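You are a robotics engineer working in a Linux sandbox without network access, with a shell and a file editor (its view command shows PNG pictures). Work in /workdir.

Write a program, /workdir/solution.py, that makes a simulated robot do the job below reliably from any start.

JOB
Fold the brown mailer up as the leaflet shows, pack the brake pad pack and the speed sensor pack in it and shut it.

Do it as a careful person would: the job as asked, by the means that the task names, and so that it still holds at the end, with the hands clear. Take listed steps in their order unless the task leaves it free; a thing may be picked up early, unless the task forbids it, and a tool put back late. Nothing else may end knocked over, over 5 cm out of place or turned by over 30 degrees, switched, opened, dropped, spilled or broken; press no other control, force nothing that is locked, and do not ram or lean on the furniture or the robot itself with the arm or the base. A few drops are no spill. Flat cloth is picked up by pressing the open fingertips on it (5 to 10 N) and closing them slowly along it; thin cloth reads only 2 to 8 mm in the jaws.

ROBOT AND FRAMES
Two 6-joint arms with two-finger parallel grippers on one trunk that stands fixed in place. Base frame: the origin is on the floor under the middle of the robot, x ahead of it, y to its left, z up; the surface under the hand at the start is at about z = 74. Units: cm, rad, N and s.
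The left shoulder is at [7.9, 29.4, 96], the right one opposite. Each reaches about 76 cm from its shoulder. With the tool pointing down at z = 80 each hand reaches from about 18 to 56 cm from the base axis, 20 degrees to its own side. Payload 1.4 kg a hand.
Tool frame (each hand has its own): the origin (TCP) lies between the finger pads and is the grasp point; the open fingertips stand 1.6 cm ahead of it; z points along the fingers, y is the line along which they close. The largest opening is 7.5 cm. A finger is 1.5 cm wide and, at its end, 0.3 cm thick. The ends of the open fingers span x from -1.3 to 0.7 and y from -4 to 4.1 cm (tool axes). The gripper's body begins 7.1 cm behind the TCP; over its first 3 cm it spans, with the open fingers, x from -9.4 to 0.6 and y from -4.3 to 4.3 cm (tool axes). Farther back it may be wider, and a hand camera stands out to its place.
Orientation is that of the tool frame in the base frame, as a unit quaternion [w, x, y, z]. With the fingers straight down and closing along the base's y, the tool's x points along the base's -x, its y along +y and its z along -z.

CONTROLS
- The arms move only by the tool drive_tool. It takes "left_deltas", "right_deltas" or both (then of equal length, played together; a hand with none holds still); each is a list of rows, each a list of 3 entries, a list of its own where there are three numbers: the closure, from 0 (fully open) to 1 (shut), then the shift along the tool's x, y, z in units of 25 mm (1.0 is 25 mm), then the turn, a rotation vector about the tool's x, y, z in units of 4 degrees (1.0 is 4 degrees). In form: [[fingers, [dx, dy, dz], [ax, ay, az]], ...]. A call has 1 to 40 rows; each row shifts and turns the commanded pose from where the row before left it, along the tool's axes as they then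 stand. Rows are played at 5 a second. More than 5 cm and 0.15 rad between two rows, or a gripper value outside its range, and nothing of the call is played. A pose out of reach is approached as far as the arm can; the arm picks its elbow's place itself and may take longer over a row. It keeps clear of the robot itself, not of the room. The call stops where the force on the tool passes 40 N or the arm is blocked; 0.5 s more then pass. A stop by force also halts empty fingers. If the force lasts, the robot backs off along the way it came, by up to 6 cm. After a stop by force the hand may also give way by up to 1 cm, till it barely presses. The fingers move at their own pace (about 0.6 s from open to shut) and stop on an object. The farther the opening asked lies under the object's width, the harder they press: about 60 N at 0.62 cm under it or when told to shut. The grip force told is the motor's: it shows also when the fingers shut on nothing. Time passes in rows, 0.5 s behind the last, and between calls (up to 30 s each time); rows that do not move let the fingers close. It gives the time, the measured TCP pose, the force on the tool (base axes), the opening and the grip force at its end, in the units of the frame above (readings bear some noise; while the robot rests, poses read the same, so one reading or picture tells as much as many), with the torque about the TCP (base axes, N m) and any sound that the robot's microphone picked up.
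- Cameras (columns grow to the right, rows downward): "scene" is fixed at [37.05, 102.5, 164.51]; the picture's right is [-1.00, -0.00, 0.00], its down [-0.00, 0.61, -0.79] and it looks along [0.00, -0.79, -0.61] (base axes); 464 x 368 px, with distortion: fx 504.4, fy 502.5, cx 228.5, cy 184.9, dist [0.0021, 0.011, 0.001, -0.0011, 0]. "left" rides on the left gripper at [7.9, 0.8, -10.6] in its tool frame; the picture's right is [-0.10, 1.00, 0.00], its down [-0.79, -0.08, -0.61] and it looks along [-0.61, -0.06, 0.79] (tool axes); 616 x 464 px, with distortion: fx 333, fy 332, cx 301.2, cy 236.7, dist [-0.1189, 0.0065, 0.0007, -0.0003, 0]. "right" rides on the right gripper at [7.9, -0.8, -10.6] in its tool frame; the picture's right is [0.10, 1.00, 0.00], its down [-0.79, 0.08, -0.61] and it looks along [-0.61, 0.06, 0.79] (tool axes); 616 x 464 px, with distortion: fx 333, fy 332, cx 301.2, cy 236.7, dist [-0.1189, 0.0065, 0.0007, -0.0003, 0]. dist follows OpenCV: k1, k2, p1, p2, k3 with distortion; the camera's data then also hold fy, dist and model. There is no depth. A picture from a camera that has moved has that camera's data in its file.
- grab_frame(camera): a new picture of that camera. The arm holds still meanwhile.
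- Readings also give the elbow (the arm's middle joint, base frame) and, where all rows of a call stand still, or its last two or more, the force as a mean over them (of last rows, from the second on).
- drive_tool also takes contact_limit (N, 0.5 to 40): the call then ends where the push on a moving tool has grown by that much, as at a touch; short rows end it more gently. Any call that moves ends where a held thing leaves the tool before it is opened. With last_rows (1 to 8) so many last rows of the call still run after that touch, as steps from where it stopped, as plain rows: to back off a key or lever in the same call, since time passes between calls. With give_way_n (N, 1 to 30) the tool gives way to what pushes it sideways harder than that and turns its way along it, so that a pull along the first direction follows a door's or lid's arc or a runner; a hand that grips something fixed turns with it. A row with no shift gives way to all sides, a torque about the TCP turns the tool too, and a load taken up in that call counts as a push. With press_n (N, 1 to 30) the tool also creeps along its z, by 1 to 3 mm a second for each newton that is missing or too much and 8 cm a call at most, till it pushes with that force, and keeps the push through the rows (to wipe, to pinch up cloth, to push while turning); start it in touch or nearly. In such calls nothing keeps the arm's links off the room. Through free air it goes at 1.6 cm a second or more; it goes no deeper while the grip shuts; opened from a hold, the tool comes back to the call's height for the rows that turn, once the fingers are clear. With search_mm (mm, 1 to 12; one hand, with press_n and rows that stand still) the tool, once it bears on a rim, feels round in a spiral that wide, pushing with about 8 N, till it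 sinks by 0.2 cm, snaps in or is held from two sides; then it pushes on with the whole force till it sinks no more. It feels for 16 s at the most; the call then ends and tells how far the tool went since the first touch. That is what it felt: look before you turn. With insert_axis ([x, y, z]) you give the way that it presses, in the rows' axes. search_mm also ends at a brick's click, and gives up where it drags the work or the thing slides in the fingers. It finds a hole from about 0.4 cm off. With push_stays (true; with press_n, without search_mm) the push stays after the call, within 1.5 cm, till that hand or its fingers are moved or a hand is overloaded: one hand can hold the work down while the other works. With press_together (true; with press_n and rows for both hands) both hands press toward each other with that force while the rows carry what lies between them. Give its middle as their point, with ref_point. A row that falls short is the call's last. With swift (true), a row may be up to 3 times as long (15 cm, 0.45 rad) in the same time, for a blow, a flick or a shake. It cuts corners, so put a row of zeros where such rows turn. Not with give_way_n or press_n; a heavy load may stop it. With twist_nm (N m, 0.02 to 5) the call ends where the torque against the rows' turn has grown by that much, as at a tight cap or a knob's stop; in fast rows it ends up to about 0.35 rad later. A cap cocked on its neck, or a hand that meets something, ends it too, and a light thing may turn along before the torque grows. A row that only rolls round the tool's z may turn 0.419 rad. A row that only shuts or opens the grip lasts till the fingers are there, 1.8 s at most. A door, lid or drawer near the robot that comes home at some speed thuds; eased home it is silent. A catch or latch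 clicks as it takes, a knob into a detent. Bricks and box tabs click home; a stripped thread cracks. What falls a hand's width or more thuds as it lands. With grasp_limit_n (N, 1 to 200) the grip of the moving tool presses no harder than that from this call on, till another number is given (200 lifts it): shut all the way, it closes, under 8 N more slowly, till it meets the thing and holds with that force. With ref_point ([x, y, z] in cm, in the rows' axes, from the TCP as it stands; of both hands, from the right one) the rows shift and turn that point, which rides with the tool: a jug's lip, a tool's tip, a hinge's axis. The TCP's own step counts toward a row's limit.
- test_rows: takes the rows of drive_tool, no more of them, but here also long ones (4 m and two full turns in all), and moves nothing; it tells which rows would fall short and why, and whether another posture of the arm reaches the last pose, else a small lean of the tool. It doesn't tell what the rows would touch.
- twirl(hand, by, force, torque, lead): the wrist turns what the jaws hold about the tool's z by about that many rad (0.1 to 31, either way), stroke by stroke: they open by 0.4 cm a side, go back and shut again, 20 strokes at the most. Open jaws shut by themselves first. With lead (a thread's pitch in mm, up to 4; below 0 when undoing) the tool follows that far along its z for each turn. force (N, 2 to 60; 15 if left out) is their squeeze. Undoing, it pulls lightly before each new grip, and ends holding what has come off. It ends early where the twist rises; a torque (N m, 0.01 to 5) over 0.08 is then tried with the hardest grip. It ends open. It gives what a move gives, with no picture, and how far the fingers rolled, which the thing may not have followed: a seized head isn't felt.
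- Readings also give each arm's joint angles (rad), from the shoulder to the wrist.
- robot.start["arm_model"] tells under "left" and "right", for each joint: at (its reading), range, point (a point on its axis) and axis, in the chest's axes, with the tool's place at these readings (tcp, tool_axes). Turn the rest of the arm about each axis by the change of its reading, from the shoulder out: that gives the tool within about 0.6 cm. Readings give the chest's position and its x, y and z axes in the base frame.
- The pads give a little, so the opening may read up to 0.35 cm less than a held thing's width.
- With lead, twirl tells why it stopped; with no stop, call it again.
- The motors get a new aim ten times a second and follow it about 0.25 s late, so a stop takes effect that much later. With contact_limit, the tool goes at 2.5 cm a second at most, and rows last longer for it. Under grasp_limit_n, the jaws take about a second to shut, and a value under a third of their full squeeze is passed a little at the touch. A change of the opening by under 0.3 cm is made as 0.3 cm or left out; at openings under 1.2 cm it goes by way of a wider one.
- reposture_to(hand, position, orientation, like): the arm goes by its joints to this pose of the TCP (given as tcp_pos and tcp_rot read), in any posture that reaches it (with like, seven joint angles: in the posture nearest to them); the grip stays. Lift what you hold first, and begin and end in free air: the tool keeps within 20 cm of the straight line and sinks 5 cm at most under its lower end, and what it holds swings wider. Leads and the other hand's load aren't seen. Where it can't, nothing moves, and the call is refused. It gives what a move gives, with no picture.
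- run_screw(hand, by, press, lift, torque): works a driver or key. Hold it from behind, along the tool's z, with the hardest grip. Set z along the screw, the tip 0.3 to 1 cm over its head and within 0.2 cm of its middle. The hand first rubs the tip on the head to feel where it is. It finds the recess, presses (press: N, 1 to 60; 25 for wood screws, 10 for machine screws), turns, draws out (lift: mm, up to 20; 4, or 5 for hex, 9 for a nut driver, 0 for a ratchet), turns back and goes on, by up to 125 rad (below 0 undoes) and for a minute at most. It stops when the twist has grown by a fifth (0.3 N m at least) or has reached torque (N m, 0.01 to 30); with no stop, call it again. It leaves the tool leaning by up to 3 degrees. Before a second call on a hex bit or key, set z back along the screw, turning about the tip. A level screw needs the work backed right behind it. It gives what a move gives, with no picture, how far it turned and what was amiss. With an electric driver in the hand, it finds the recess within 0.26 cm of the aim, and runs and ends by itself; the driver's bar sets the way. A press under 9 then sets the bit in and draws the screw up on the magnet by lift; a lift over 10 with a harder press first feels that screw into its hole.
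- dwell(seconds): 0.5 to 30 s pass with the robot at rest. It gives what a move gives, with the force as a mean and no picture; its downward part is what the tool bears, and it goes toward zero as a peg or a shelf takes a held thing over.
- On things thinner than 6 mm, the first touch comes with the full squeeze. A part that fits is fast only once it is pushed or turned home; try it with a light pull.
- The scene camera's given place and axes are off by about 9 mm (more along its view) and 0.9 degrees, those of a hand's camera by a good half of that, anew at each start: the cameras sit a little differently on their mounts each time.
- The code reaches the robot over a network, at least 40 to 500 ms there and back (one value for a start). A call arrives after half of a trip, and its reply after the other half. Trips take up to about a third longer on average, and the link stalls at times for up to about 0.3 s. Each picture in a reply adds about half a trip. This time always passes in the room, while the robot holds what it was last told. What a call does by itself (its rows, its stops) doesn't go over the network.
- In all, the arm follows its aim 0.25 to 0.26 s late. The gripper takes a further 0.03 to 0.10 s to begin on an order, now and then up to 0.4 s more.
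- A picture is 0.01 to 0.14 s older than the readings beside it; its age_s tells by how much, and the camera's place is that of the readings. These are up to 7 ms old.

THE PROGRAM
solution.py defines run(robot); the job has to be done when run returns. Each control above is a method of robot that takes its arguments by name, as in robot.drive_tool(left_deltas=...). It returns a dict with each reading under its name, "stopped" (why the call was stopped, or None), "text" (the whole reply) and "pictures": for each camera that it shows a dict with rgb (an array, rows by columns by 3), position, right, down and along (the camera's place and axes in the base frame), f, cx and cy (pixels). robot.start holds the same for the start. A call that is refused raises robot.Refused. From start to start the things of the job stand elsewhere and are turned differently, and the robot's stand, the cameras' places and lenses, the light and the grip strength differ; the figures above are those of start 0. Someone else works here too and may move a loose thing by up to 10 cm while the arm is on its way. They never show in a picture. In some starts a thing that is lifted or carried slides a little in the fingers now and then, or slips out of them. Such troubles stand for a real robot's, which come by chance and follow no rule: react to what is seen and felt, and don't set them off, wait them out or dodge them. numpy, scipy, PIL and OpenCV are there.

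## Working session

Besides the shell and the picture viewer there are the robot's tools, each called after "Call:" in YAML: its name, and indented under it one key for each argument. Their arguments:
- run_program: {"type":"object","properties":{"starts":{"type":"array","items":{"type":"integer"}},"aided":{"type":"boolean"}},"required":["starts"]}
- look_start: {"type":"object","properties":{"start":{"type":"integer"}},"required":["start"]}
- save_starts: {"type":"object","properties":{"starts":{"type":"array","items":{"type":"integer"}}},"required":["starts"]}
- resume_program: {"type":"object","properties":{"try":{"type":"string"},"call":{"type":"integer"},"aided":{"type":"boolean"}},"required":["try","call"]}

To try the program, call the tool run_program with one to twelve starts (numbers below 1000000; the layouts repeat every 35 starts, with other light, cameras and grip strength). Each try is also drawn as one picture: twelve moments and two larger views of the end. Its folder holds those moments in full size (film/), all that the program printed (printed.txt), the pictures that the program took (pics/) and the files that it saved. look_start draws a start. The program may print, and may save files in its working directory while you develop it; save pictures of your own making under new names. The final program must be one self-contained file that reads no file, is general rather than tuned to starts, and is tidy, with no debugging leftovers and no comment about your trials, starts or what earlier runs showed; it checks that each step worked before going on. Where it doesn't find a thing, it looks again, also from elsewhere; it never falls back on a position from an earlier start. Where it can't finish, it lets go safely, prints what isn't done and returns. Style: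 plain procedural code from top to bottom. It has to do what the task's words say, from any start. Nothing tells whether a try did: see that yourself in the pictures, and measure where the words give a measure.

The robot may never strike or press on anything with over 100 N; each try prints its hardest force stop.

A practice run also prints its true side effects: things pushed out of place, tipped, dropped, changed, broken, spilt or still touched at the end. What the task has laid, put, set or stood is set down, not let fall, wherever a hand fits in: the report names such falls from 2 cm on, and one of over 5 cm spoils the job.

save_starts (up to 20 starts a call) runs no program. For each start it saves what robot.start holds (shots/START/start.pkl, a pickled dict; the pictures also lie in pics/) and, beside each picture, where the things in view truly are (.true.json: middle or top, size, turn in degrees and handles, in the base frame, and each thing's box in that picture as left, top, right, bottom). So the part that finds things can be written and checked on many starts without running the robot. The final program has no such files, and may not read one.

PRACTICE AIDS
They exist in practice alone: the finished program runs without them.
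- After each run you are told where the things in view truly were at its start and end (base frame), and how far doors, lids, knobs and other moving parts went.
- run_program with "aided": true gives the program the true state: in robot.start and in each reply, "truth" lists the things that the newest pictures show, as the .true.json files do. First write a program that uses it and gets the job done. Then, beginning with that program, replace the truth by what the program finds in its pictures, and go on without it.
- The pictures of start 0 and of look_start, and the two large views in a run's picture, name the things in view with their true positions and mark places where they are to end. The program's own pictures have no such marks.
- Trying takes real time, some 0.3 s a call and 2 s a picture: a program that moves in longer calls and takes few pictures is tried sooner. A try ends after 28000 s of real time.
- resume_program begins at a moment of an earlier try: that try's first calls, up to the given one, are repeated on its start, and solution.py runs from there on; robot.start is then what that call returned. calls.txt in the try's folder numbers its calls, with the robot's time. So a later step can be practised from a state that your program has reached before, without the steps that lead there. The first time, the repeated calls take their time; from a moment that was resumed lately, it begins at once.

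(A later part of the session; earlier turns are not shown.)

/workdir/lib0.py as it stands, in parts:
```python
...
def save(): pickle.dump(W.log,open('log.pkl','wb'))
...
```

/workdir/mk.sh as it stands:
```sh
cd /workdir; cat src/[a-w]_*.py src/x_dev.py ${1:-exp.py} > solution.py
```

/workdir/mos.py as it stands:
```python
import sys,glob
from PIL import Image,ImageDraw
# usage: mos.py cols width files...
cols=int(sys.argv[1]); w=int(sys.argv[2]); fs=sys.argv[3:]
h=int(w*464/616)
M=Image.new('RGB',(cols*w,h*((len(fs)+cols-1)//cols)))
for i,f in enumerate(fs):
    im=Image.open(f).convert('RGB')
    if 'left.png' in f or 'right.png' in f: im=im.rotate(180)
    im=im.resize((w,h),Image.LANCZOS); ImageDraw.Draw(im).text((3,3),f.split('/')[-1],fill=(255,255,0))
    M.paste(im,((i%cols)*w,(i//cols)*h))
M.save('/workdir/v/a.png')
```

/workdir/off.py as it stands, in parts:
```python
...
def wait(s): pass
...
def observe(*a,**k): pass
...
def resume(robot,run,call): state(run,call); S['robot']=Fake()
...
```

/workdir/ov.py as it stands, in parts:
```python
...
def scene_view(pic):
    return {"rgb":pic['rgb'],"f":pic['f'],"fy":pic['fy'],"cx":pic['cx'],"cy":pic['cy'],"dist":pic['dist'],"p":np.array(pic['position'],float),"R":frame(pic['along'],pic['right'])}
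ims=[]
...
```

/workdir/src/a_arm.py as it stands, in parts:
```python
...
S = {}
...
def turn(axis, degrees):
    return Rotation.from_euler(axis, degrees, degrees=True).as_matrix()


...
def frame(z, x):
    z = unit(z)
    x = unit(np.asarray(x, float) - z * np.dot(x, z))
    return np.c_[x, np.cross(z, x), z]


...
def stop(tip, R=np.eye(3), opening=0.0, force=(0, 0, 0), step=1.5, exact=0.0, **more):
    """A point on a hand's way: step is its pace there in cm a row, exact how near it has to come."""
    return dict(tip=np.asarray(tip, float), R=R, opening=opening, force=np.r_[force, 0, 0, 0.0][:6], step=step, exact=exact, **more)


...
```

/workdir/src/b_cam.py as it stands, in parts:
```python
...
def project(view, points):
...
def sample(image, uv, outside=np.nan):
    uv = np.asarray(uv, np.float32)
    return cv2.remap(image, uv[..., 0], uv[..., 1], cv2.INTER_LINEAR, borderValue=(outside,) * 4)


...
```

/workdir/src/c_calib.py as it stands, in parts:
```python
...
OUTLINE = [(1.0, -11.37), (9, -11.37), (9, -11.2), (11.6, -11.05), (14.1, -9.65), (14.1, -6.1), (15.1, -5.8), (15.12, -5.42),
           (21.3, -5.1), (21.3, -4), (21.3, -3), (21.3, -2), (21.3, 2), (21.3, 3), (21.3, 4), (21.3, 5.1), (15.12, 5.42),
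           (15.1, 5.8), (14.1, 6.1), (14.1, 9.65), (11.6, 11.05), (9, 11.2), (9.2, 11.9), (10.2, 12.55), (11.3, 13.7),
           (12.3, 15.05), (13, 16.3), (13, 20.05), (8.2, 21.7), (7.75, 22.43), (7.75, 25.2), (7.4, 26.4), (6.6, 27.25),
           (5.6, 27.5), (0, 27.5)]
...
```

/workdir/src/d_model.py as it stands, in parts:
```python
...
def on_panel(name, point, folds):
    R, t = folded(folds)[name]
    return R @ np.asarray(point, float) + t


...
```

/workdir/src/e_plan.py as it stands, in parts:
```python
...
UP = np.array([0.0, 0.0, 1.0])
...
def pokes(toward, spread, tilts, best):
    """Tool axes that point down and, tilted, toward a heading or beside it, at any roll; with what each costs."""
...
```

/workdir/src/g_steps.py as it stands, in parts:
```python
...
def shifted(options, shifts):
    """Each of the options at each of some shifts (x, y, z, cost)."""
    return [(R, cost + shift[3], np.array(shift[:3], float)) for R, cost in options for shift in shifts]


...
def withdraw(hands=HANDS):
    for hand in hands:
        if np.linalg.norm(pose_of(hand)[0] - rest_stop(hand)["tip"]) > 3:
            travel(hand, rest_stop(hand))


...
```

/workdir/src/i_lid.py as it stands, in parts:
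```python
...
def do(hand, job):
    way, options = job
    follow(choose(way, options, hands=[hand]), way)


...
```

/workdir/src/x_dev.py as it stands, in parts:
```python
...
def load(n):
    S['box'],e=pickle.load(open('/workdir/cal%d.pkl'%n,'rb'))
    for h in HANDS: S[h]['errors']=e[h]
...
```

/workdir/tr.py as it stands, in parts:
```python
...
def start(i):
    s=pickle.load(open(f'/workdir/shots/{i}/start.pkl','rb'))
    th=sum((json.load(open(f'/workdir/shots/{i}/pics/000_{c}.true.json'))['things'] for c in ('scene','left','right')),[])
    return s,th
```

Call:
resume_program:
  try: "065_start0"
  call: 495
  aided: true

```text
start 0: the program ran to its end; ended at 931 s after 203 calls; force stops 0; side effects: none; picture: runs/066_start0/film.png
truly, at the start (base frame, cm): brown mailer middle [40.3, 8.5, 74.1], turned 168.0 degrees; brake pad pack middle [36.1, 30.3, 74.8], turned 172.0 degrees; brown mailer inside top [40.3, 8.1, 74.3], turned 168.0 degrees; speed sensor pack middle [41.0, -34.0, 74.8], turned -33.0 degrees; brown mailer lid middle [36.9, -8.1, 74.1], turned to -0.0 degrees (shut 90.0, open 0.0); brown mailer right lid wing middle [26.8, -6.1, 74.1], turned to 0.0 degrees (shut 90.0, open 0.0); brown mailer tuck flap middle [35.3, -16.0, 74.1], turned to -0.0 degrees (shut 90.0, open 0.0); brown mailer back wall middle [38.6, 0.1, 74.1], turned to -0.0 degrees (shut 90.0, open 0.0); brown mailer right front ear middle [30.8, 19.0, 74.1], turned to -0.0 degrees (shut 90.0, open 0.0); brown mailer right back ear middle [27.4, 2.5, 74.1], turned to 0.0 degrees (shut 90.0, open 0.0); brown mailer front wall middle [42.1, 16.8, 74.1], turned to 0.0 degrees (shut 90.0, open 0.0); brown mailer left lid wing middle [47.0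, -10.3, 74.1], turned to 0.0 degrees (shut 90.0, open 0.0); brown mailer right outer wall middle [28.3, 10.9, 74.1], turned to -0.0 degrees (shut 90.0, open 0.0); brown mailer right wall top middle [25.2, 11.6, 74.1], turned to -0.0 degrees (shut 90.0, open 0.0); brown mailer right inner wall middle [22.1, 12.2, 74.1], turned to 0.0 degrees (shut 90.0, open 0.0); brown mailer left back ear middle [49.9, -2.1, 74.1], turned to 0.0 degrees (shut 90.0, open 0.0)
truly, at the end (base frame, cm): brown mailer middle [42.6, 0.7, 74.1], turned -91.0 degrees; brake pad pack middle [36.1, 30.3, 74.8], turned 172.0 degrees; speed sensor pack middle [41.0, -34.0, 74.8], turned -33.0 degrees; brown mailer left wall top middle [42.8, 9.7, 80.0], turned to 83.1 degrees (shut 90.0, open 0.0); brown mailer left lid wing middle [42.4, 8.7, 80.0], turned to 96.3 degrees (shut 90.0, open 0.0); brown mailer left outer wall middle [42.8, 10.1, 77.1], turned to 89.6 degrees (shut 90.0, open 0.0); brown mailer right outer wall middle [42.3, -8.6, 77.1], turned to 89.6 degrees (shut 90.0, open 0.0); brown mailer tuck flap middle [37.6, 0.9, 81.4], turned to 101.9 degrees (shut 90.0, open 0.0); brown mailer lid middle [43.1, 0.7, 82.0], turned to 68.4 degrees (shut 90.0, open 0.0); brown mailer front wall middle [36.9, 0.9, 77.0], turned to 89.1 degrees (shut 90.0, open 0.0)
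truly, parts that move: brown mailer lid turns from 90 (shut) to 0 (open) degrees: -0 at the start, -2.6 to 84.4 on the way, 68.4 at the end; brown mailer right lid wing turns from 90 (shut) to 0 (open) degrees: 0 at the start, -0.4 to 172 on the way, 92.5 at the end; brown mailer tuck flap turns from 90 (shut) to 0 (open) degrees: -0 at the start, -2.8 to 140.8 on the way, 101.9 at the end; brown mailer back wall turns from 90 (shut) to 0 (open) degrees: -0 at the start, -0 to 91.3 on the way, 90.2 at the end; brown mailer right front ear turns from 90 (shut) to 0 (open) degrees: -0 at the start, -0 to 89.5 on the way, 89.5 at the end; brown mailer right back ear turns from 90 (shut) to 0 (open) degrees: 0 at the start, 0 to 89.5 on the way, 89.5 at the end; brown mailer front wall turns from 90 (shut) to 0 (open) degrees: 0 at the start, 0 to 91.3 on the way, 89.1 at the end; brown mailer left lid wing turns from 90 (shut) to 0 (open) degrees: 0 at the start, 0 to 172 on the way, 96.3 at the end
[ 44.39   0.91 -89.31] e0.06 lid=2 tuck=108
t887 STOP stopped in row 3 (right hand): the held thing left the tool; the commanded  []
t891 [-0.    3.24 14.75] r tip [ 0.01  3.29 14.31] pull [  6 -27  -9  37 -10  13] F [-0.75  3.61 -2.  ] op 3.5
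t891   TRUE  [ 43.44   1.2  -88.91] e0.06 tuck=129
t893 [-0.    1.04 13.67] r tip [ 0.27  1.07 13.7 ] pull [ 10 -20  38 -28 -34 -16] F [-2.46 10.33  2.9 ] op 3.5
t893   TRUE  [ 43.09   1.05 -89.49] e0.06 lid=12 tuck=130
t897 [-0.   -0.58 12.44] r tip [-0.11 -0.41 12.58] pull [ 15  43 -10  69  27 -20] F [ 6.41 -6.39  2.5 ] op 3.5
t897   TRUE  [ 42.47   1.22 -89.67] e0.06 lid=21 tuck=135
t899 [-0.   -1.88 10.88] r tip [ 0.01 -1.83 11.12] pull [  6  -9  21  19 -22   6] F [-3.61  6.55  1.2 ] op 3.5
t899   TRUE  [ 42.2    1.13 -89.99] e0.07 lid=32 tuck=140
t901 [ 0.   -2.63  9.51] r tip [-0.03 -2.44  9.67] pull [  7  37  26  27 -19   4] F [ 1.4  -0.32  8.2 ] op 3.5
t901   TRUE  [ 42.21   1.13 -90.  ] e0.06 lid=46
t902 [ 0.   -3.04  8.33] r tip [-0.12 -3.06  8.14] pull [  6  31  28  23 -23   0] F [-0.28  1.2   7.2 ] op 3.5
t902   TRUE  [ 42.21   1.13 -90.  ] e0.07 lid=59
t905 [-0.   -3.24  7.41] r tip [ 0.1  -3.31  7.17] pull [  9 -17  21  37 -33 -33] F [-4.53  5.16 -4.4 ] op 3.5
t905   TRUE  [ 42.22   0.86 -90.49] e0.06 lid=68
t909 [ 0.   -3.73  7.26] r tip [ 0.07 -3.94  6.91] pull [-10 -13  -7  97  24 -25] F [-1.71 -0.38 -3.9 ] op 3.53
t909   TRUE  [ 42.21   0.84 -90.64] e0.06 lid=75 tuck=132
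t912 [-0.   -4.76  6.74] r tip [ 0.36 -4.4   6.64] pull [ -4  20  -2 103  28 -31] F [ 1.15 -3.72  1.6 ] op 4.87
t912   TRUE  [ 42.14   0.72 -90.97] e0.07 lid=77 tuck=112
t913 [-0.   -5.27  6.2 ] r tip [ 0.45 -4.13  6.37] pull [  0  52  10 109  30 -30] F [ 3.7  -6.95  6.9 ] op 5.49
t913   TRUE  [ 42.05   0.66 -91.21] e0.06 lid=81 tuck=109
t916 [ 0.   -5.33  5.19] r tip [ 0.43 -4.3   5.88] pull [ 15 101  59 130   3 -35] F [ 4.79 -0.47 19.5 ] op 5.49
t916   TRUE  [ 42.04   0.67 -91.21] e0.08 front=88 lid=84 tuck=112
t918 [ 0.   -5.32  5.62] r tip [ 0.13 -4.02  6.16] pull [15 26 -5 62 45 -4] F [ 4.85 -3.77  3.3 ] op 5.49
t918   TRUE  [ 42.07   0.68 -91.17] e0.07 
t921 [ 0.   -5.32 13.62] r tip [ 0.1  -5.2  13.48] pull [  7 -32 -22  26  23  11] F [ 1.2   0.18 -6.8 ] op 5.46
t921   TRUE  [ 42.57   0.73 -91.57] e0.06 lid=68 tuck=102
t930   TRUE shut [ 42.57   0.73 -91.57] e0.06 front=89 back=90 lid=68 tuck=102 fe+?=90 be+?=90 wing+=92 outer+=90 top+=83 inner+=96 fe-?=90 be-?=90 wing-=96 outer-=90 top-=83 inner-?=96
t930 MARK shut call 698
```

```bash
cd /workdir; cat > pr.sh <<'E'
# usage: pr.sh RUN FROM TO : compact log
f=$(ls -d runs/$1_*)/printed.txt
sed 's/pull \[[^]]*\] //; s/  */ /g; s/\[ /[/g; s/ e0\.0[0-9]//; s/ \(fe\|be\|outer\|top\|inner\)[+-]?\?=[0-9]*//g' $f | awk -v a=$2 -v b=$3 '{t=substr($1,2)+0} t>=a && t<=b' | awk '/^t[0-9]+ TRUE \[/{sub(/^t[0-9]+ TRUE/,"");printf " =>%s",$0;next}{printf "\n%s",$0}END{print ""}' | cut -c1-${4:-170}
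E
sh pr.sh 066 0 891; python3 mos.py 3 500 runs/066_start0/film/0[5-9]* runs/066_start0/film/10*
```

```text
t713 job 3 0.89
t713 hold 0.89 [6. 0. 0.] tilt90 az110 x[0.9 0.3 0. ]
t723 TRUE held [40.64 -1.61 267.1 ] front=89 back=89
t726 plan left 0.89 tilt90 az-30 x[0.5 0.9 0. ] 
t736 [-11.09 9.05 11.48] l tip [-10.9 9.08 11.57] F [3.84 -8.73 0.5 ] op 3.01
t738 [-11.45 5.35 11.51] l tip [-11.46 5.93 11.6 ] F [-0.02 11.7 -3.5 ] op 2.98 => [42.35 0.13 -88.7 ] e0.27 front=91 back?=92 lid=5 wing-=14
t739 [-10.5 4.19 11.31] l tip [-10.81 4.72 11.51] F [-5.43 10.54 -4. ] op 4.0 => [42.3 0.16 -88.35] e0.22 wing-=57
t741 [-8.94 4.55 11.42] l tip [-8.3 4.1 11.74] F [-0.27 -10. 2. ] op 5.18 => [42.65 -0.04 -90.28] back?=91 wing-=98
t742 [-7.46 5.03 11.5 ] l tip [-7.09 4.9 12. ] F [-1.87 -10.49 3.6 ] op 5.18 => [42.71 -0.06 -90.53] wing-=115
t746 [-6.13 5.15 11.5 ] l tip [-6.04 5.3 11.49] F [0.99 -1.31 3.9 ] op 4.19 => [42.73 -0.08 -90.73] back?=89 wing-=131
t748 [-5.4 4.92 11.5 ] l tip [-5.64 5.43 11.48] F [-3.45 7.22 -4.3 ] op 1.98 => [42.77 -0.12 -90.93] wing-=150
t750 [-4.85 5.48 11.5 ] l tip [-5.49 5.94 11.59] F [-4.37 -9.47 1.5 ] op 0.71 => [42.7 -0.14 -90.69] e0.16 back?=91 wing-=172
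t752 [-4.85 5.48 11.5 ] l tip [-5.49 5.92 11.51] F [-4.16 -8.87 1.7 ] op 0.71 => [42.71 -0.14 -90.76] e0.16 
t753 [-5.69 5.25 11.5 ] l tip [-5.51 5.07 11.25] F [1.34 5.99 -2.8 ] op 3.63 => [42.81 -0.18 -91.15] wing-=137
t754 [-7.18 5.1 11.5 ] l tip [-6.88 4.69 11.45] F [1. -0.61 -5.2 ] op 5.24 => [42.82 -0.18 -91.22] back?=90 wing-=107
t756 [-8.65 4.98 11.5 ] l tip [-8.68 4.97 11.44] F [2.85 -6.42 -1.1 ] op 5.24 => [42.82 -0.18 -91.21] wing-=97
t758 [-13.65 4.98 11.5 ] l tip [-13.6 5.19 11.87] F [3.74 -8.93 2.6 ] op 5.24 => [42.82 -0.18 -91.16] 
t758 TRUE wing A [42.82 -0.18 -91.16] front=90 back=90 wing-=97
t774 job 3 0.89
t774 job 10 1.00
t774 hold 0.60 [-6. 0. 0.] tilt90 az70 x[-0.9 0.3 0. ]
t786 TRUE held [42.43 -0.32 -91.51] e0.15 front=90 back=90 wing-=96
t789 plan right 0.89 tilt90 az-150 x[-0.5 0.9 0. ] 
t806 TRUE wing B [43.24 0.32 -88.45] front=90 back=90 wing+=93 wing-=96
t806 MARK wing B call 581
t806 plan right 0.82 tilt90 az-150 x[0.5 -0.9 0. ] 
t821 [4. 5.6 18.4] r tip [4.02 5.6 18.35] F [0.84 1.48 3.3 ] op 3.94 => [43.24 0.33 -88.45] 
t823 [4. 5.6 18.4] r tip [3.86 5.63 18.29] F [0.54 12.49 0.6 ] op 0.22 => [43.21 0.34 -88.61] 
t825 [4. 5.1 18.32] r tip [3.94 4.36 18.13] F [1.53 8.46 1.5 ] op 0.19 => [43.2 0.32 -88.68] lid=5 tuck=12
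t827 [4. 4.65 18.08] r tip [4.09 4.43 17.96] F [-0.41 7.11 -0.1 ] op 0.22 => [43.18 0.24 -89.14] tuck=34
t828 [4. 4.32 17.7 ] r tip [4.17 4.46 17.63] F [0.59 -0.42 5.9 ] op 0.19 => [43.19 0.25 -89.08] lid=2 tuck=56
t830 [4. 4.13 17.23] r tip [4.09 4.26 17.25] F [-0.27 1.11 4.6 ] op 0.19 => [43.21 0.25 -88.96] tuck=75
t832 [4. 4.58 18.02] r tip [4.08 4.91 18.03] F [-1.72 -0.85 -0.3 ] op 0.19 => [43.18 0.26 -88.99] tuck=41
t834 [4. 4.58 18.02] r tip [4.04 4.42 17.7 ] F [-0.58 0.62 -3.9 ] op 3.97 => [43.18 0.26 -88.96] tuck=37
t836 [4. 0.55 22.46] r tip [4.12 0.67 22.56] F [-0.36 8.81 -0.1 ] op 3.97 => [43.19 0.26 -89.05] 
t849 TRUE creased [43.2 0.26 -88.94] front=90 back=90 tuck=37 wing+=93 wing-=96
t849 MARK creased call 618
t849 plan right 1.00 tilt0 az0 x[1. 0. 0.] 
t856 [4. 5.83 17.72] r tip [3.85 5.59 17.51] F [9.22 -14.29 -3.9 ] op 7.47
t860 [4. 6.06 13.91] r tip [4.07 6.23 13.75] F [-3.06 1.96 -0.5 ] op 7.47
t861 [4. 5.16 11.58] r tip [4.02 4.73 11.2 ] F [-7.85 12.46 4.8 ] op 7.47
t862 [4. 5.84 10.72] r tip [3.95 5.16 9.68] F [-6.23 8.82 2.1 ] op 7.47
t863 [4. 6.39 9.43] r tip [3.77 6.23 8.53] F [-9.22 9.08 0.3 ] op 7.47
t865 [4. 6.9 7.83] r tip [3.65 7.95 8.51] F [0.81 -4.72 10.6 ] op 7.5
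t867 [4. 6.11 9.68] r tip [3.81 5.96 8.93] F [0.8 -0.02 -3.5 ] op 7.47
t868 [4. 5.47 11.86] r tip [3.75 5.36 11.73] F [7.66 -11.95 -1.1 ] op 7.47
t872 [4. 1.98 20.73] r tip [3.77 2.18 20.33] F [-8.2 10.06 2.2 ] op 7.47
t872 TRUE pressed [44.14 0.76 -89.21] front=90 back=90 lid=2 tuck=63 wing+=93 wing-=96
t872 MARK pressed call 634
t872 plan right 0.12 tilt40 az180 x[0.8 0. -0.6] 
t881 [0. 6.05 19.34] r tip [0.31 5.62 18.09] F [0.69 -0.91 -2.9 ] op 6.97 => [44.35 0.86 -89.14] tuck=77
t883 [-0. 4.3 16.85] r tip [0.44 3.92 16.29] F [-2.29 15.03 4. ] op 6.67 => [44.37 0.9 -89.02] lid=9 tuck=92
t884 [0. 3.93 15.5 ] r tip [0.36 3.01 14.55] F [-3.65 11.25 3.8 ] op 5.21 => [44.39 0.91 -89.31] lid=2 tuck=108
t887 STOP stopped in row 3 (right hand): the held thing left the tool; the commanded []
t891 [-0. 3.24 14.75] r tip [0.01 3.29 14.31] F [-0.75 3.61 -2. ] op 3.5 => [43.44 1.2 -88.91] tuck=129
```

View /workdir/v/a.png

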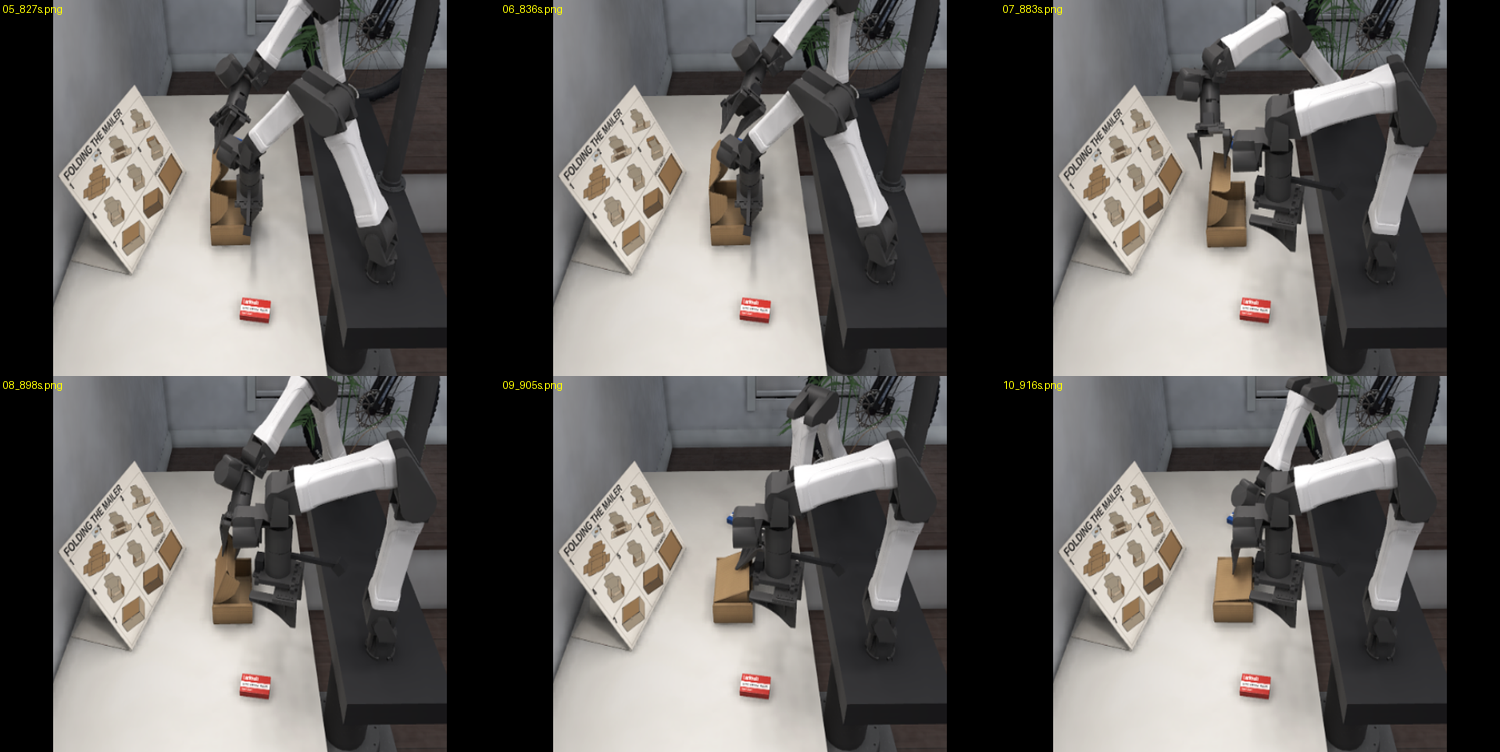

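```bash
cd /workdir; cat >> src/i_lid.py <<'E'


def pressing_way():
    """A closed hand presses the lid home."""
    def at(lid, force=0.0, up=0.0, **more):
        folds = {"lid": lid, "tuck": 100}
        return stop(on_panel("lid", [0, 20.6, -0.3], dict(S["folds"], **folds)) + up * UP, force=-force * UP, folds=folds, touch=("lid", "tuck"), sway=0.0, **more)

    now = min(S["folds"]["lid"], 80)
    way = [at(now, up=4), at(now, up=0.7, exact=0.3), at(82, 3, step=0.5), at(89, 6, step=0.3), at(91, 14, pause=1.0), at(88, step=0.3), at(now, up=4, step=0.6)]
    return way, shifted(pokes([0, 1], (-60, -30, 0, 30, 60), (0, 15, 30), 10), [(0, 0, 0, 0)])
E
cat > exp.py <<'E'
def run(robot):
    resume(robot,66,698)
    S['verbose']=3; S['cam']=('scene','right')
    do('right',pressing_way()); 
    withdraw(); observe('a'); wait(20); observe('b')
E
python3 off.py 2>&1 | tail -20 | cut -c1-200 && sh mk.sh
```

```text
t0 plan right 1.00 tilt15 az90 x[ 0.9 -0.5 -0.1] 
dry ok 0.1s cpu
```

Call:
resume_program:
  try: "066_start0"
  call: 698
  aided: true

```text
start 0: the program ran to its end; ended at 974 s after 28 calls; force stops 0; side effects: none; picture: runs/067_start0/film.png
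truly, at the start (base frame, cm): brown mailer middle [40.3, 8.5, 74.1], turned 168.0 degrees; brake pad pack middle [36.1, 30.3, 74.8], turned 172.0 degrees; brown mailer inside top [40.3, 8.1, 74.3], turned 168.0 degrees; speed sensor pack middle [41.0, -34.0, 74.8], turned -33.0 degrees; brown mailer lid middle [36.9, -8.1, 74.1], turned to -0.0 degrees (shut 90.0, open 0.0); brown mailer right lid wing middle [26.8, -6.1, 74.1], turned to 0.0 degrees (shut 90.0, open 0.0); brown mailer tuck flap middle [35.3, -16.0, 74.1], turned to -0.0 degrees (shut 90.0, open 0.0); brown mailer back wall middle [38.6, 0.1, 74.1], turned to -0.0 degrees (shut 90.0, open 0.0); brown mailer right front ear middle [30.8, 19.0, 74.1], turned to -0.0 degrees (shut 90.0, open 0.0); brown mailer right back ear middle [27.4, 2.5, 74.1], turned to 0.0 degrees (shut 90.0, open 0.0); brown mailer front wall middle [42.1, 16.8, 74.1], turned to 0.0 degrees (shut 90.0, open 0.0); brown mailer left lid wing middle [47.0, -10.3, 74.1], turned to 0.0 degrees (shut 90.0, open 0.0); brown mailer right outer wall middle [28.3, 10.9, 74.1], turned to -0.0 degrees (shut 90.0, open 0.0); brown mailer right wall top middle [25.2, 11.6, 74.1], turned to -0.0 degrees (shut 90.0, open 0.0); brown mailer right inner wall middle [22.1, 12.2, 74.1], turned to 0.0 degrees (shut 90.0, open 0.0); brown mailer left back ear middle [49.9, -2.1, 74.1], turned to 0.0 degrees (shut 90.0, open 0.0)
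truly, at the end (base frame, cm): brake pad pack middle [36.1, 30.3, 74.8], turned 172.0 degrees; speed sensor pack middle [41.0, -34.0, 74.8], turned -33.0 degrees; brown mailer left wall top middle [42.7, 9.6, 80.0], turned to 83.1 degrees (shut 90.0, open 0.0); brown mailer left outer wall middle [42.7, 10.0, 77.1], turned to 89.6 degrees (shut 90.0, open 0.0); brown mailer left inner wall middle [42.7, 9.3, 77.2], turned to 96.2 degrees (shut 90.0, open 0.0); brown mailer right wall top middle [42.3, -8.4, 80.0], turned to 83.1 degrees (shut 90.0, open 0.0); brown mailer right outer wall middle [42.3, -8.7, 77.1], turned to 89.6 degrees (shut 90.0, open 0.0); brown mailer right inner wall middle [42.3, -8.0, 77.2], turned to 96.2 degrees (shut 90.0, open 0.0); brown mailer front wall middle [36.8, 0.8, 77.0], turned to 89.3 degrees (shut 90.0, open 0.0); brown mailer lid middle [42.5, 0.6, 79.7], turned to 91.3 degrees (shut 90.0, open 0.0)
truly, parts that move: brown mailer lid turns from 90 (shut) to 0 (open) degrees: -0 at the start, -2.6 to 91.3 on the way, 91.3 at the end; brown mailer right lid wing turns from 90 (shut) to 0 (open) degrees: 0 at the start, -0.4 to 172 on the way, 92.5 at the end; brown mailer tuck flap turns from 90 (shut) to 0 (open) degrees: -0 at the start, -3 to 140.8 on the way, 88.2 at the end; brown mailer back wall turns from 90 (shut) to 0 (open) degrees: -0 at the start, -0 to 91.3 on the way, 91.1 at the end; brown mailer right front ear turns from 90 (shut) to 0 (open) degrees: -0 at the start, -0 to 89.5 on the way, 89.5 at the end; brown mailer right back ear turns from 90 (shut) to 0 (open) degrees: 0 at the start, 0 to 0 on the way, 0 at the end; brown mailer front wall turns from 90 (shut) to 0 (open) degrees: 0 at the start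, 0 to 91.3 on the way, 89.3 at the end; brown mailer left lid wing turns from 90 (shut) to 0 (open) degrees: 0 at the start, 0 to 172 on the way, 96.3 at the end
t930 plan right 1.00 tilt15 az90 x[ 0.9 -0.5 -0.1] 
t935 [-0.   -2.73 10.41] r tip [-0.11 -2.61 10.63] pull [ -7  18  31 -37  18  16] F [-1.09 -0.33  3.4 ] op 0.0
t935   TRUE  [ 42.57   0.73 -91.56] e0.06 
t938 [-0.   -3.37  7.64] r tip [-0.04 -3.33  7.22] pull [  9  27  29 -26   3 -16] F [-0.32  0.79  4.6 ] op 0.0
t938   TRUE  [ 42.56   0.73 -91.56] e0.06 lid=84 tuck=95
t940 [ 0.   -3.51  6.53] r tip [-0.01 -3.38  6.11] pull [10 15 18 -8 -1 14] F [-3.5   3.61  3.  ] op 0.0
t940   TRUE  [ 42.55   0.67 -91.56] e0.06 lid=90 tuck=90
t942 [-0.   -3.53  6.21] r tip [ 0.   -3.59  5.61] pull [  8  76  13  26  27 -23] F [ 3.26 -2.01 11.1 ] op 0.0
t942   TRUE  [ 42.5    0.64 -91.32] e0.06 lid=91 tuck=88
t944 [-0.   -3.5   6.69] r tip [ 0.59 -3.66  5.99] pull [  6 -40 -30  21 -16  -5] F [ 0.9   0.12 -5.7 ] op 0.0
t944   TRUE  [ 42.5    0.63 -91.33] e0.06 
t948 [-0.   -2.73 13.71] r tip [ 0.25 -2.85 13.01] pull [ -5 -41 -26  22  18  16] F [-0.29 -0.51 -5.  ] op 0.0
t948   TRUE  [ 42.5    0.63 -91.33] e0.06 
t952   TRUE a [ 42.5    0.63 -91.33] e0.06 front=89 back=91 lid=91 tuck=88 fe+=90 be+?=90 wing+=92 outer+=90 top+=83 inner+=96 fe-?=90 be-?=90 wing-=96 outer-=90 top-=83 inner-=96
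t973   TRUE b [ 42.5    0.63 -91.3 ] e0.07 front=89 back?=91 lid=91 tuck?=88 fe+?=90 be+?=90 wing+?=92 outer+=90 top+=83 inner+=96 fe-?=90 be-?=90 wing-?=96 outer-=90 top-=83 inner-=96
```

```bash
cd /workdir; cat src/c_calib.py; ls shots/3 shots/3/pics
```

```text
# ---------------------------------------------------------------- the flat blank as a gauge for the arms

# Half of the blank's outline, in the mailer's frame: x along the front wall, y toward the lid.
OUTLINE = [(1.0, -11.37), (9, -11.37), (9, -11.2), (11.6, -11.05), (14.1, -9.65), (14.1, -6.1), (15.1, -5.8), (15.12, -5.42),
           (21.3, -5.1), (21.3, -4), (21.3, -3), (21.3, -2), (21.3, 2), (21.3, 3), (21.3, 4), (21.3, 5.1), (15.12, 5.42),
           (15.1, 5.8), (14.1, 6.1), (14.1, 9.65), (11.6, 11.05), (9, 11.2), (9.2, 11.9), (10.2, 12.55), (11.3, 13.7),
           (12.3, 15.05), (13, 16.3), (13, 20.05), (8.2, 21.7), (7.75, 22.43), (7.75, 25.2), (7.4, 26.4), (6.6, 27.25),
           (5.6, 27.5), (0, 27.5)]


def outline_points():
    points, normals = [], []
    for side in (1, -1):
        corners = np.array(OUTLINE) * [side, 1]
        for a, b in zip(corners[:-1], corners[1:]):
            length, along = np.linalg.norm(b - a), unit(b - a)
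            if length > 1.4:
                for t in np.linspace(0.4, length - 0.4, int(length / 0.5)):
                    points.append(np.r_[a + along * t, 0.3])
                    normals.append(side * np.array([along[1], -along[0], 0]))
    return np.array(points), np.array(normals)


def box_frame(box):
    """The mailer's origin and axes from its x, y, heading and, where it is lifted, its height."""
    return np.array([box[0], box[1], TABLE + sum(box[3:])]), turn("z", box[2])


def camera_over_blank(view, box, reach):
    """The camera's pose in the flat blank's frame, from the outline in its picture, with its weight; or None."""
    origin, B = box_frame(box)
    p0, R0 = B.T @ (view["p"] - origin), B.T @ view["R"]
    image = np.log(cv2.GaussianBlur(view["rgb"].astype(np.float32), (0, 0), 0.7) + 8)
    light, warmth = image.mean(2), image[..., 0] - image[..., 2]
    dark = np.percentile(light, 80) - 0.9
    points, normals = outline_points()
    x, prior = np.zeros(6), np.diag(np.r_[[1 / 2.0 ** 2] * 3, [1 / 0.07 ** 2] * 3])

    def seen(x, where):
        return project(dict(view, p=p0 + x[:3], R=spin(x[3:]) @ R0), where)

    for span in [s for s in (40, 25, 14, 8, 5, 4, 4) if s <= reach]:
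        uv = seen(x, points)
        along = seen(x, points + 0.05 * np.cross([0, 0, 1], normals)) - uv
        across = np.c_[along[:, 1], -along[:, 0]] / (np.linalg.norm(along, axis=1)[:, None] + 1e-9)
        across *= np.sign(((seen(x, points + 0.05 * normals) - uv) * across).sum(1))[:, None]
        steps = np.arange(-span - 1.5, span + 1.6, 0.5)
        grid = uv[:, None] + steps[None, :, None] * across[:, None]
        warm, bright = sample(warmth, grid), sample(light, grid)
        drop = np.nan_to_num(warm[:, :-6] - warm[:, 6:]) * (bright[:, 6:] > dark)
        good = drop.max(1) > 0.18
        if good.sum() < 25:
            return None
        weight = np.maximum(drop - 0.6 * drop.max(1)[:, None], 0)
        weight *= np.abs(np.arange(drop.shape[1]) - drop.argmax(1)[:, None]) < 6
        found = (uv + ((weight * steps[3:-3]).sum(1) / (weight.sum(1) + 1e-9))[:, None] * across)[good]
        edge = points.copy()
        edge[((p0 + x[:3] - points) * normals).sum(1) > 0, 2] = 0.1

        def misses(x):
            return ((seen(x, edge[good]) - found) * across[good]).sum(1)

        for _ in range(3):
            miss, scale = misses(x), max(span / 6, 0.6)
            J = np.stack([(misses(x + 1e-4 * e) - miss) / 1e-4 for e in np.eye(6)], 1)
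            w = 1 / (scale ** 2 + miss ** 2) / 4
            information = J.T @ (J * w[:, None]) + prior
            x = x - np.linalg.solve(information, J.T @ (w * miss) + prior @ x)
    fitting = (np.abs(misses(x)) < 1.2).sum()
    if fitting < max(45, 0.6 * good.sum()):
        return None
    return {"p": p0 + x[:3], "R": spin(x[3:]) @ R0, "spread": np.linalg.inv(information), "count": fitting}


FINGER_ENDS = np.array([[0.45, -3.9, TIP], [0.45, 3.9, TIP]])


def finger_ends(hand, views):
    """Where the open fingers end in the hand's pictures, in which only they stay dark throughout."""
    gray = np.percentile([v["rgb"].mean(2) for v in views], 70, axis=0).astype(np.float32)
    at, axes = mount(hand, ERROR_MEAN)
    ends = []
    for u, v in project(dict(views[0], p=at, R=axes), FINGER_ENDS).astype(int):
        patch = cv2.resize(gray[v - 55:v + 75, u - 55:u + 55], None, fx=4, fy=4)
        ground, finger = np.percentile(patch, [70, 4])
        mask = cv2.morphologyEx((patch < finger + 0.45 * (ground - finger)).astype(np.uint8), cv2.MORPH_OPEN, np.ones((9, 9)))
        _, labels, stats, _ = cv2.connectedComponentsWithStats(mask)
        rows, columns = np.nonzero(labels == 1 + stats[1:, 4].argmax())
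        ends.append([u - 55.5 + (columns[rows < rows.min() + 10].mean() + 0.5) / 4, v - 55.5 + rows.min() / 4])
    return np.array(ends)


def calibrate(sights, ends, box):
    """Fits both arms' errors and the blank's pose to the camera poses seen; gives the pose."""
    size = len(ERROR_MEAN)
    for view, seen in sights:
        hand = view["camera"]
        p, R = forward(hand, view["q"])
        J = jacobian(hand, view["q"])
        J[:3] += np.cross(J[3:].T, R @ mount(hand, ERROR_MEAN)[0]).T
        J = np.kron(np.eye(2), turn("z", -box[2])) @ J
        noise = J @ np.diag((0.0008 + 0.6 * BACKLASH) ** 2) @ J.T + np.diag([0.03 ** 2] * 3 + [0.001 ** 2] * 3)
        seen["weight"] = np.linalg.inv(np.linalg.cholesky(seen["spread"] + noise))

    def misses(x):
        origin, B = box_frame(x[:3])
        errors = dict(zip(HANDS, x[3:].reshape(2, size)))
        out = [(errors[hand] - ERROR_MEAN) / ERROR_SPREAD for hand in HANDS]
        for view, seen in sights:
            p, R = camera_pose(view, errors[view["camera"]])
            out.append(seen["weight"] @ np.r_[B.T @ (p - origin) - seen["p"], cv2.Rodrigues(B.T @ R @ seen["R"].T)[0].ravel()])
        for hand, (view, uv) in ends.items():
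            at, axes = mount(hand, errors[hand])
            out.append((project(dict(view, p=at, R=axes), FINGER_ENDS) - uv).ravel() / 0.5)
        return np.concatenate(out)

    start = np.r_[box, S["left"]["errors"], S["right"]["errors"]]
    fit = least_squares(misses, start, x_scale=np.r_[1, 1, 1, ERROR_SPREAD, ERROR_SPREAD], loss="soft_l1", f_scale=2.5, max_nfev=12)
    for hand, errors in zip(HANDS, fit.x[3:].reshape(2, size)):
        S[hand]["errors"] = errors
    S["fit"] = fit
    return fit.x[:3]
shots/3:
pics
start.pkl

shots/3/pics:
000_left.json
000_left.png
000_left.true.json
000_right.json
000_right.png
000_right.true.json
000_scene.json
000_scene.png
000_scene.true.json
```

```bash
cd /workdir; python3 mos.py 5 390 $(for i in $(seq 0 19); do ls shots/$i/pics/*scene.png; done)
```

```text
(no output)
```

View /workdir/v/a.png

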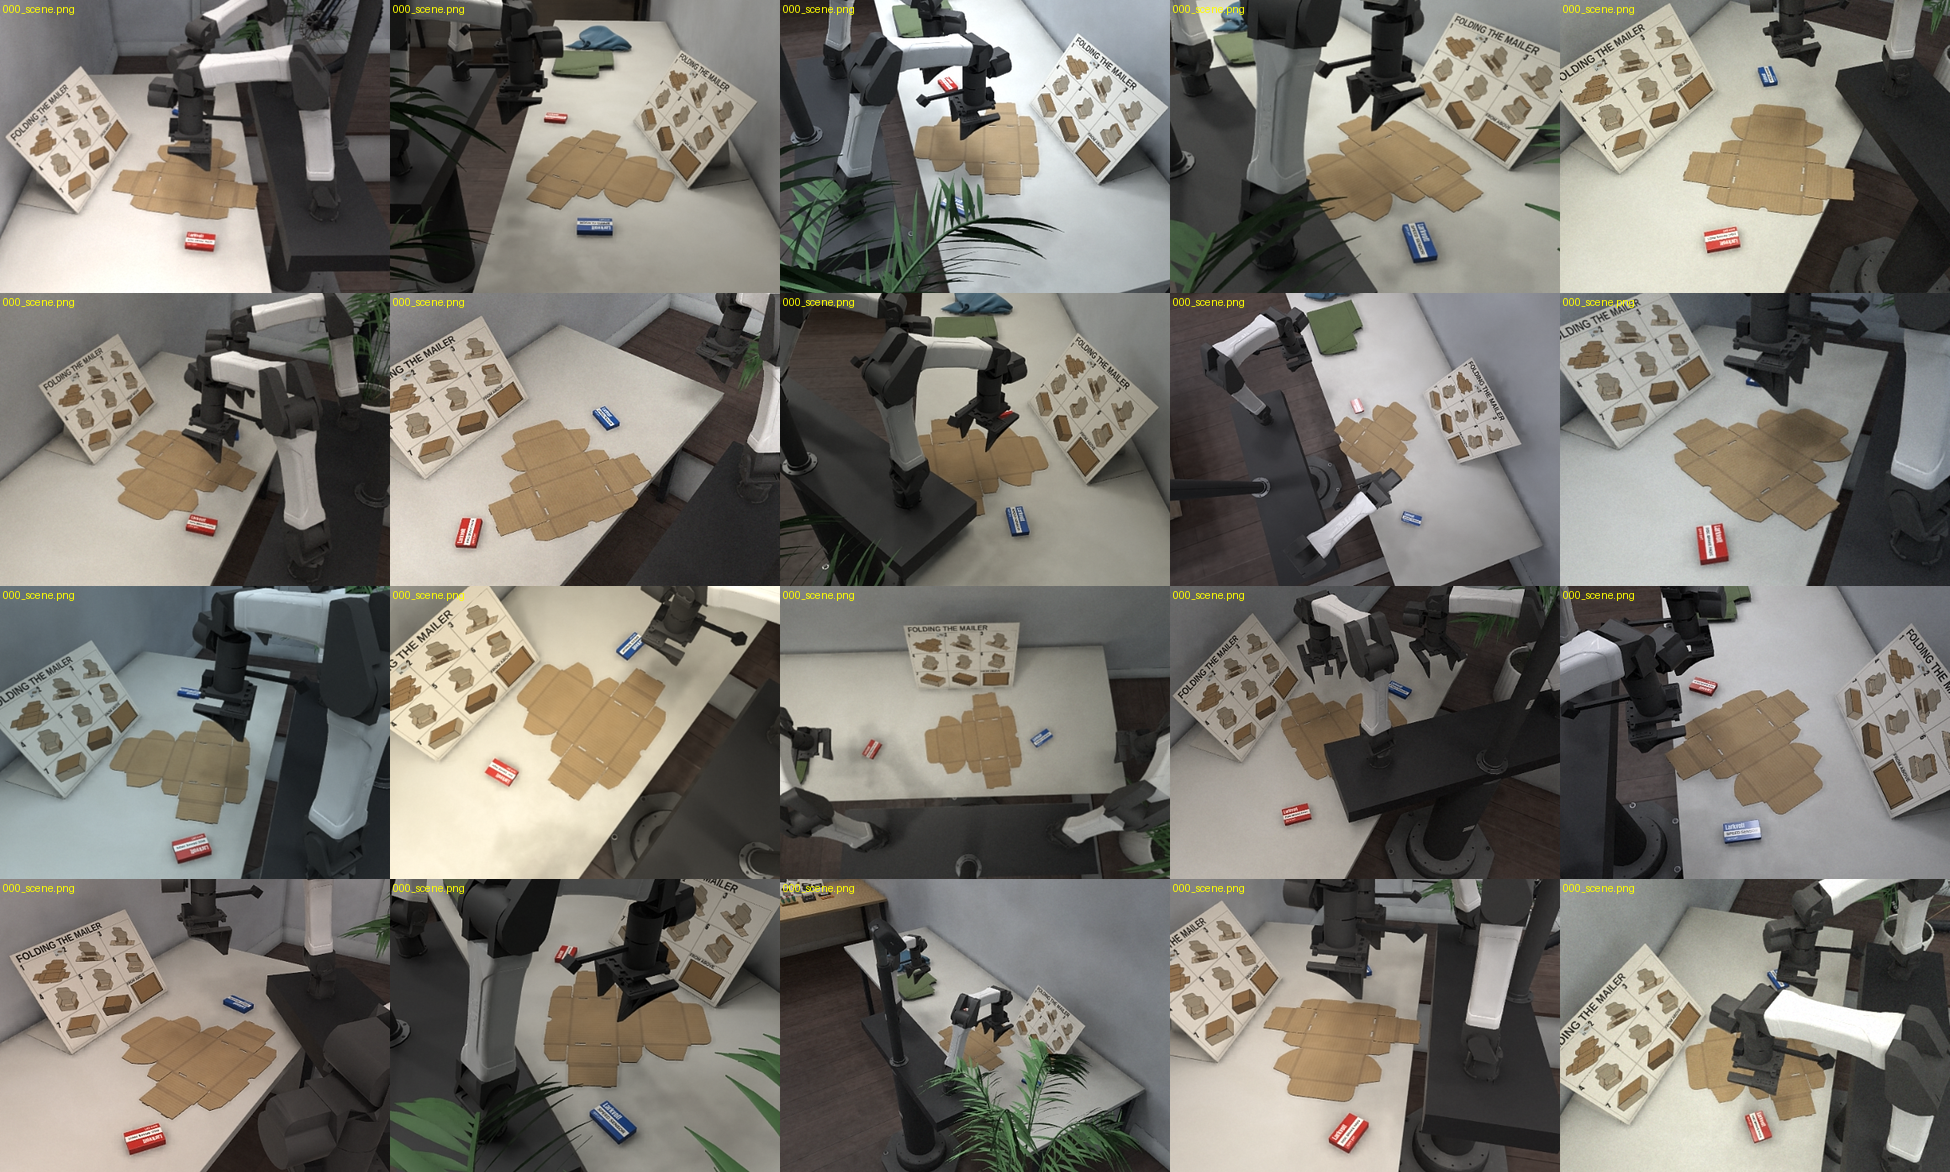

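```bash
cd /workdir; cat > t.py <<'E'
from off import *
import json
from PIL import Image
tiles=[]
def view_of(pic):
    v={"rgb": np.asarray(pic["rgb"]), "f": pic["f"], "fy": pic.get("fy", pic["f"]),"cx": pic["cx"], "cy": pic["cy"], "dist": pic.get("dist", [0.0] * 5)}
    v["p"], v["R"] = np.array(pic["position"], float), frame(pic["along"], pic["right"]); return v
k=3.0
xs=np.arange(90,5,-1/k); ys=np.arange(65,-65,-1/k); G=np.stack(np.broadcast_arrays(xs[:,None],ys[None],74.),-1)
def px(p): return np.int32(np.c_[(65-p[:,1])*k,(90-p[:,0])*k])
for n in range(20):
    st=pickle.load(open('shots/%d/start.pkl'%n,'rb')); v=view_of(st['pictures']['scene'])
    im=sample(v['rgb'],project(v,G),0); im=np.clip(im*(200/np.percentile(im,90)),0,255).astype(np.uint8)
    o=np.array(OUTLINE); o=np.r_[o,o[::-1]*[-1,1]]; o=np.c_[o,0*o[:,0]]
    cv2.polylines(im,[px(o@turn('z',150).T+[43.5,1,0])],True,(255,0,0),1)
    cv2.polylines(im,[px(np.array([[37.3,21],[48.7,21],[48.7,-21],[37.3,-21]]))],True,(0,0,255),1)
    cv2.putText(im,str(n),(4,16),0,.6,(255,255,0),2); tiles.append(im)
Image.fromarray(np.concatenate([np.concatenate(tiles[i:i+5],1) for i in range(0,20,5)])).save('v/a.png')
E
python3 t.py
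```

```text
(no output)
```

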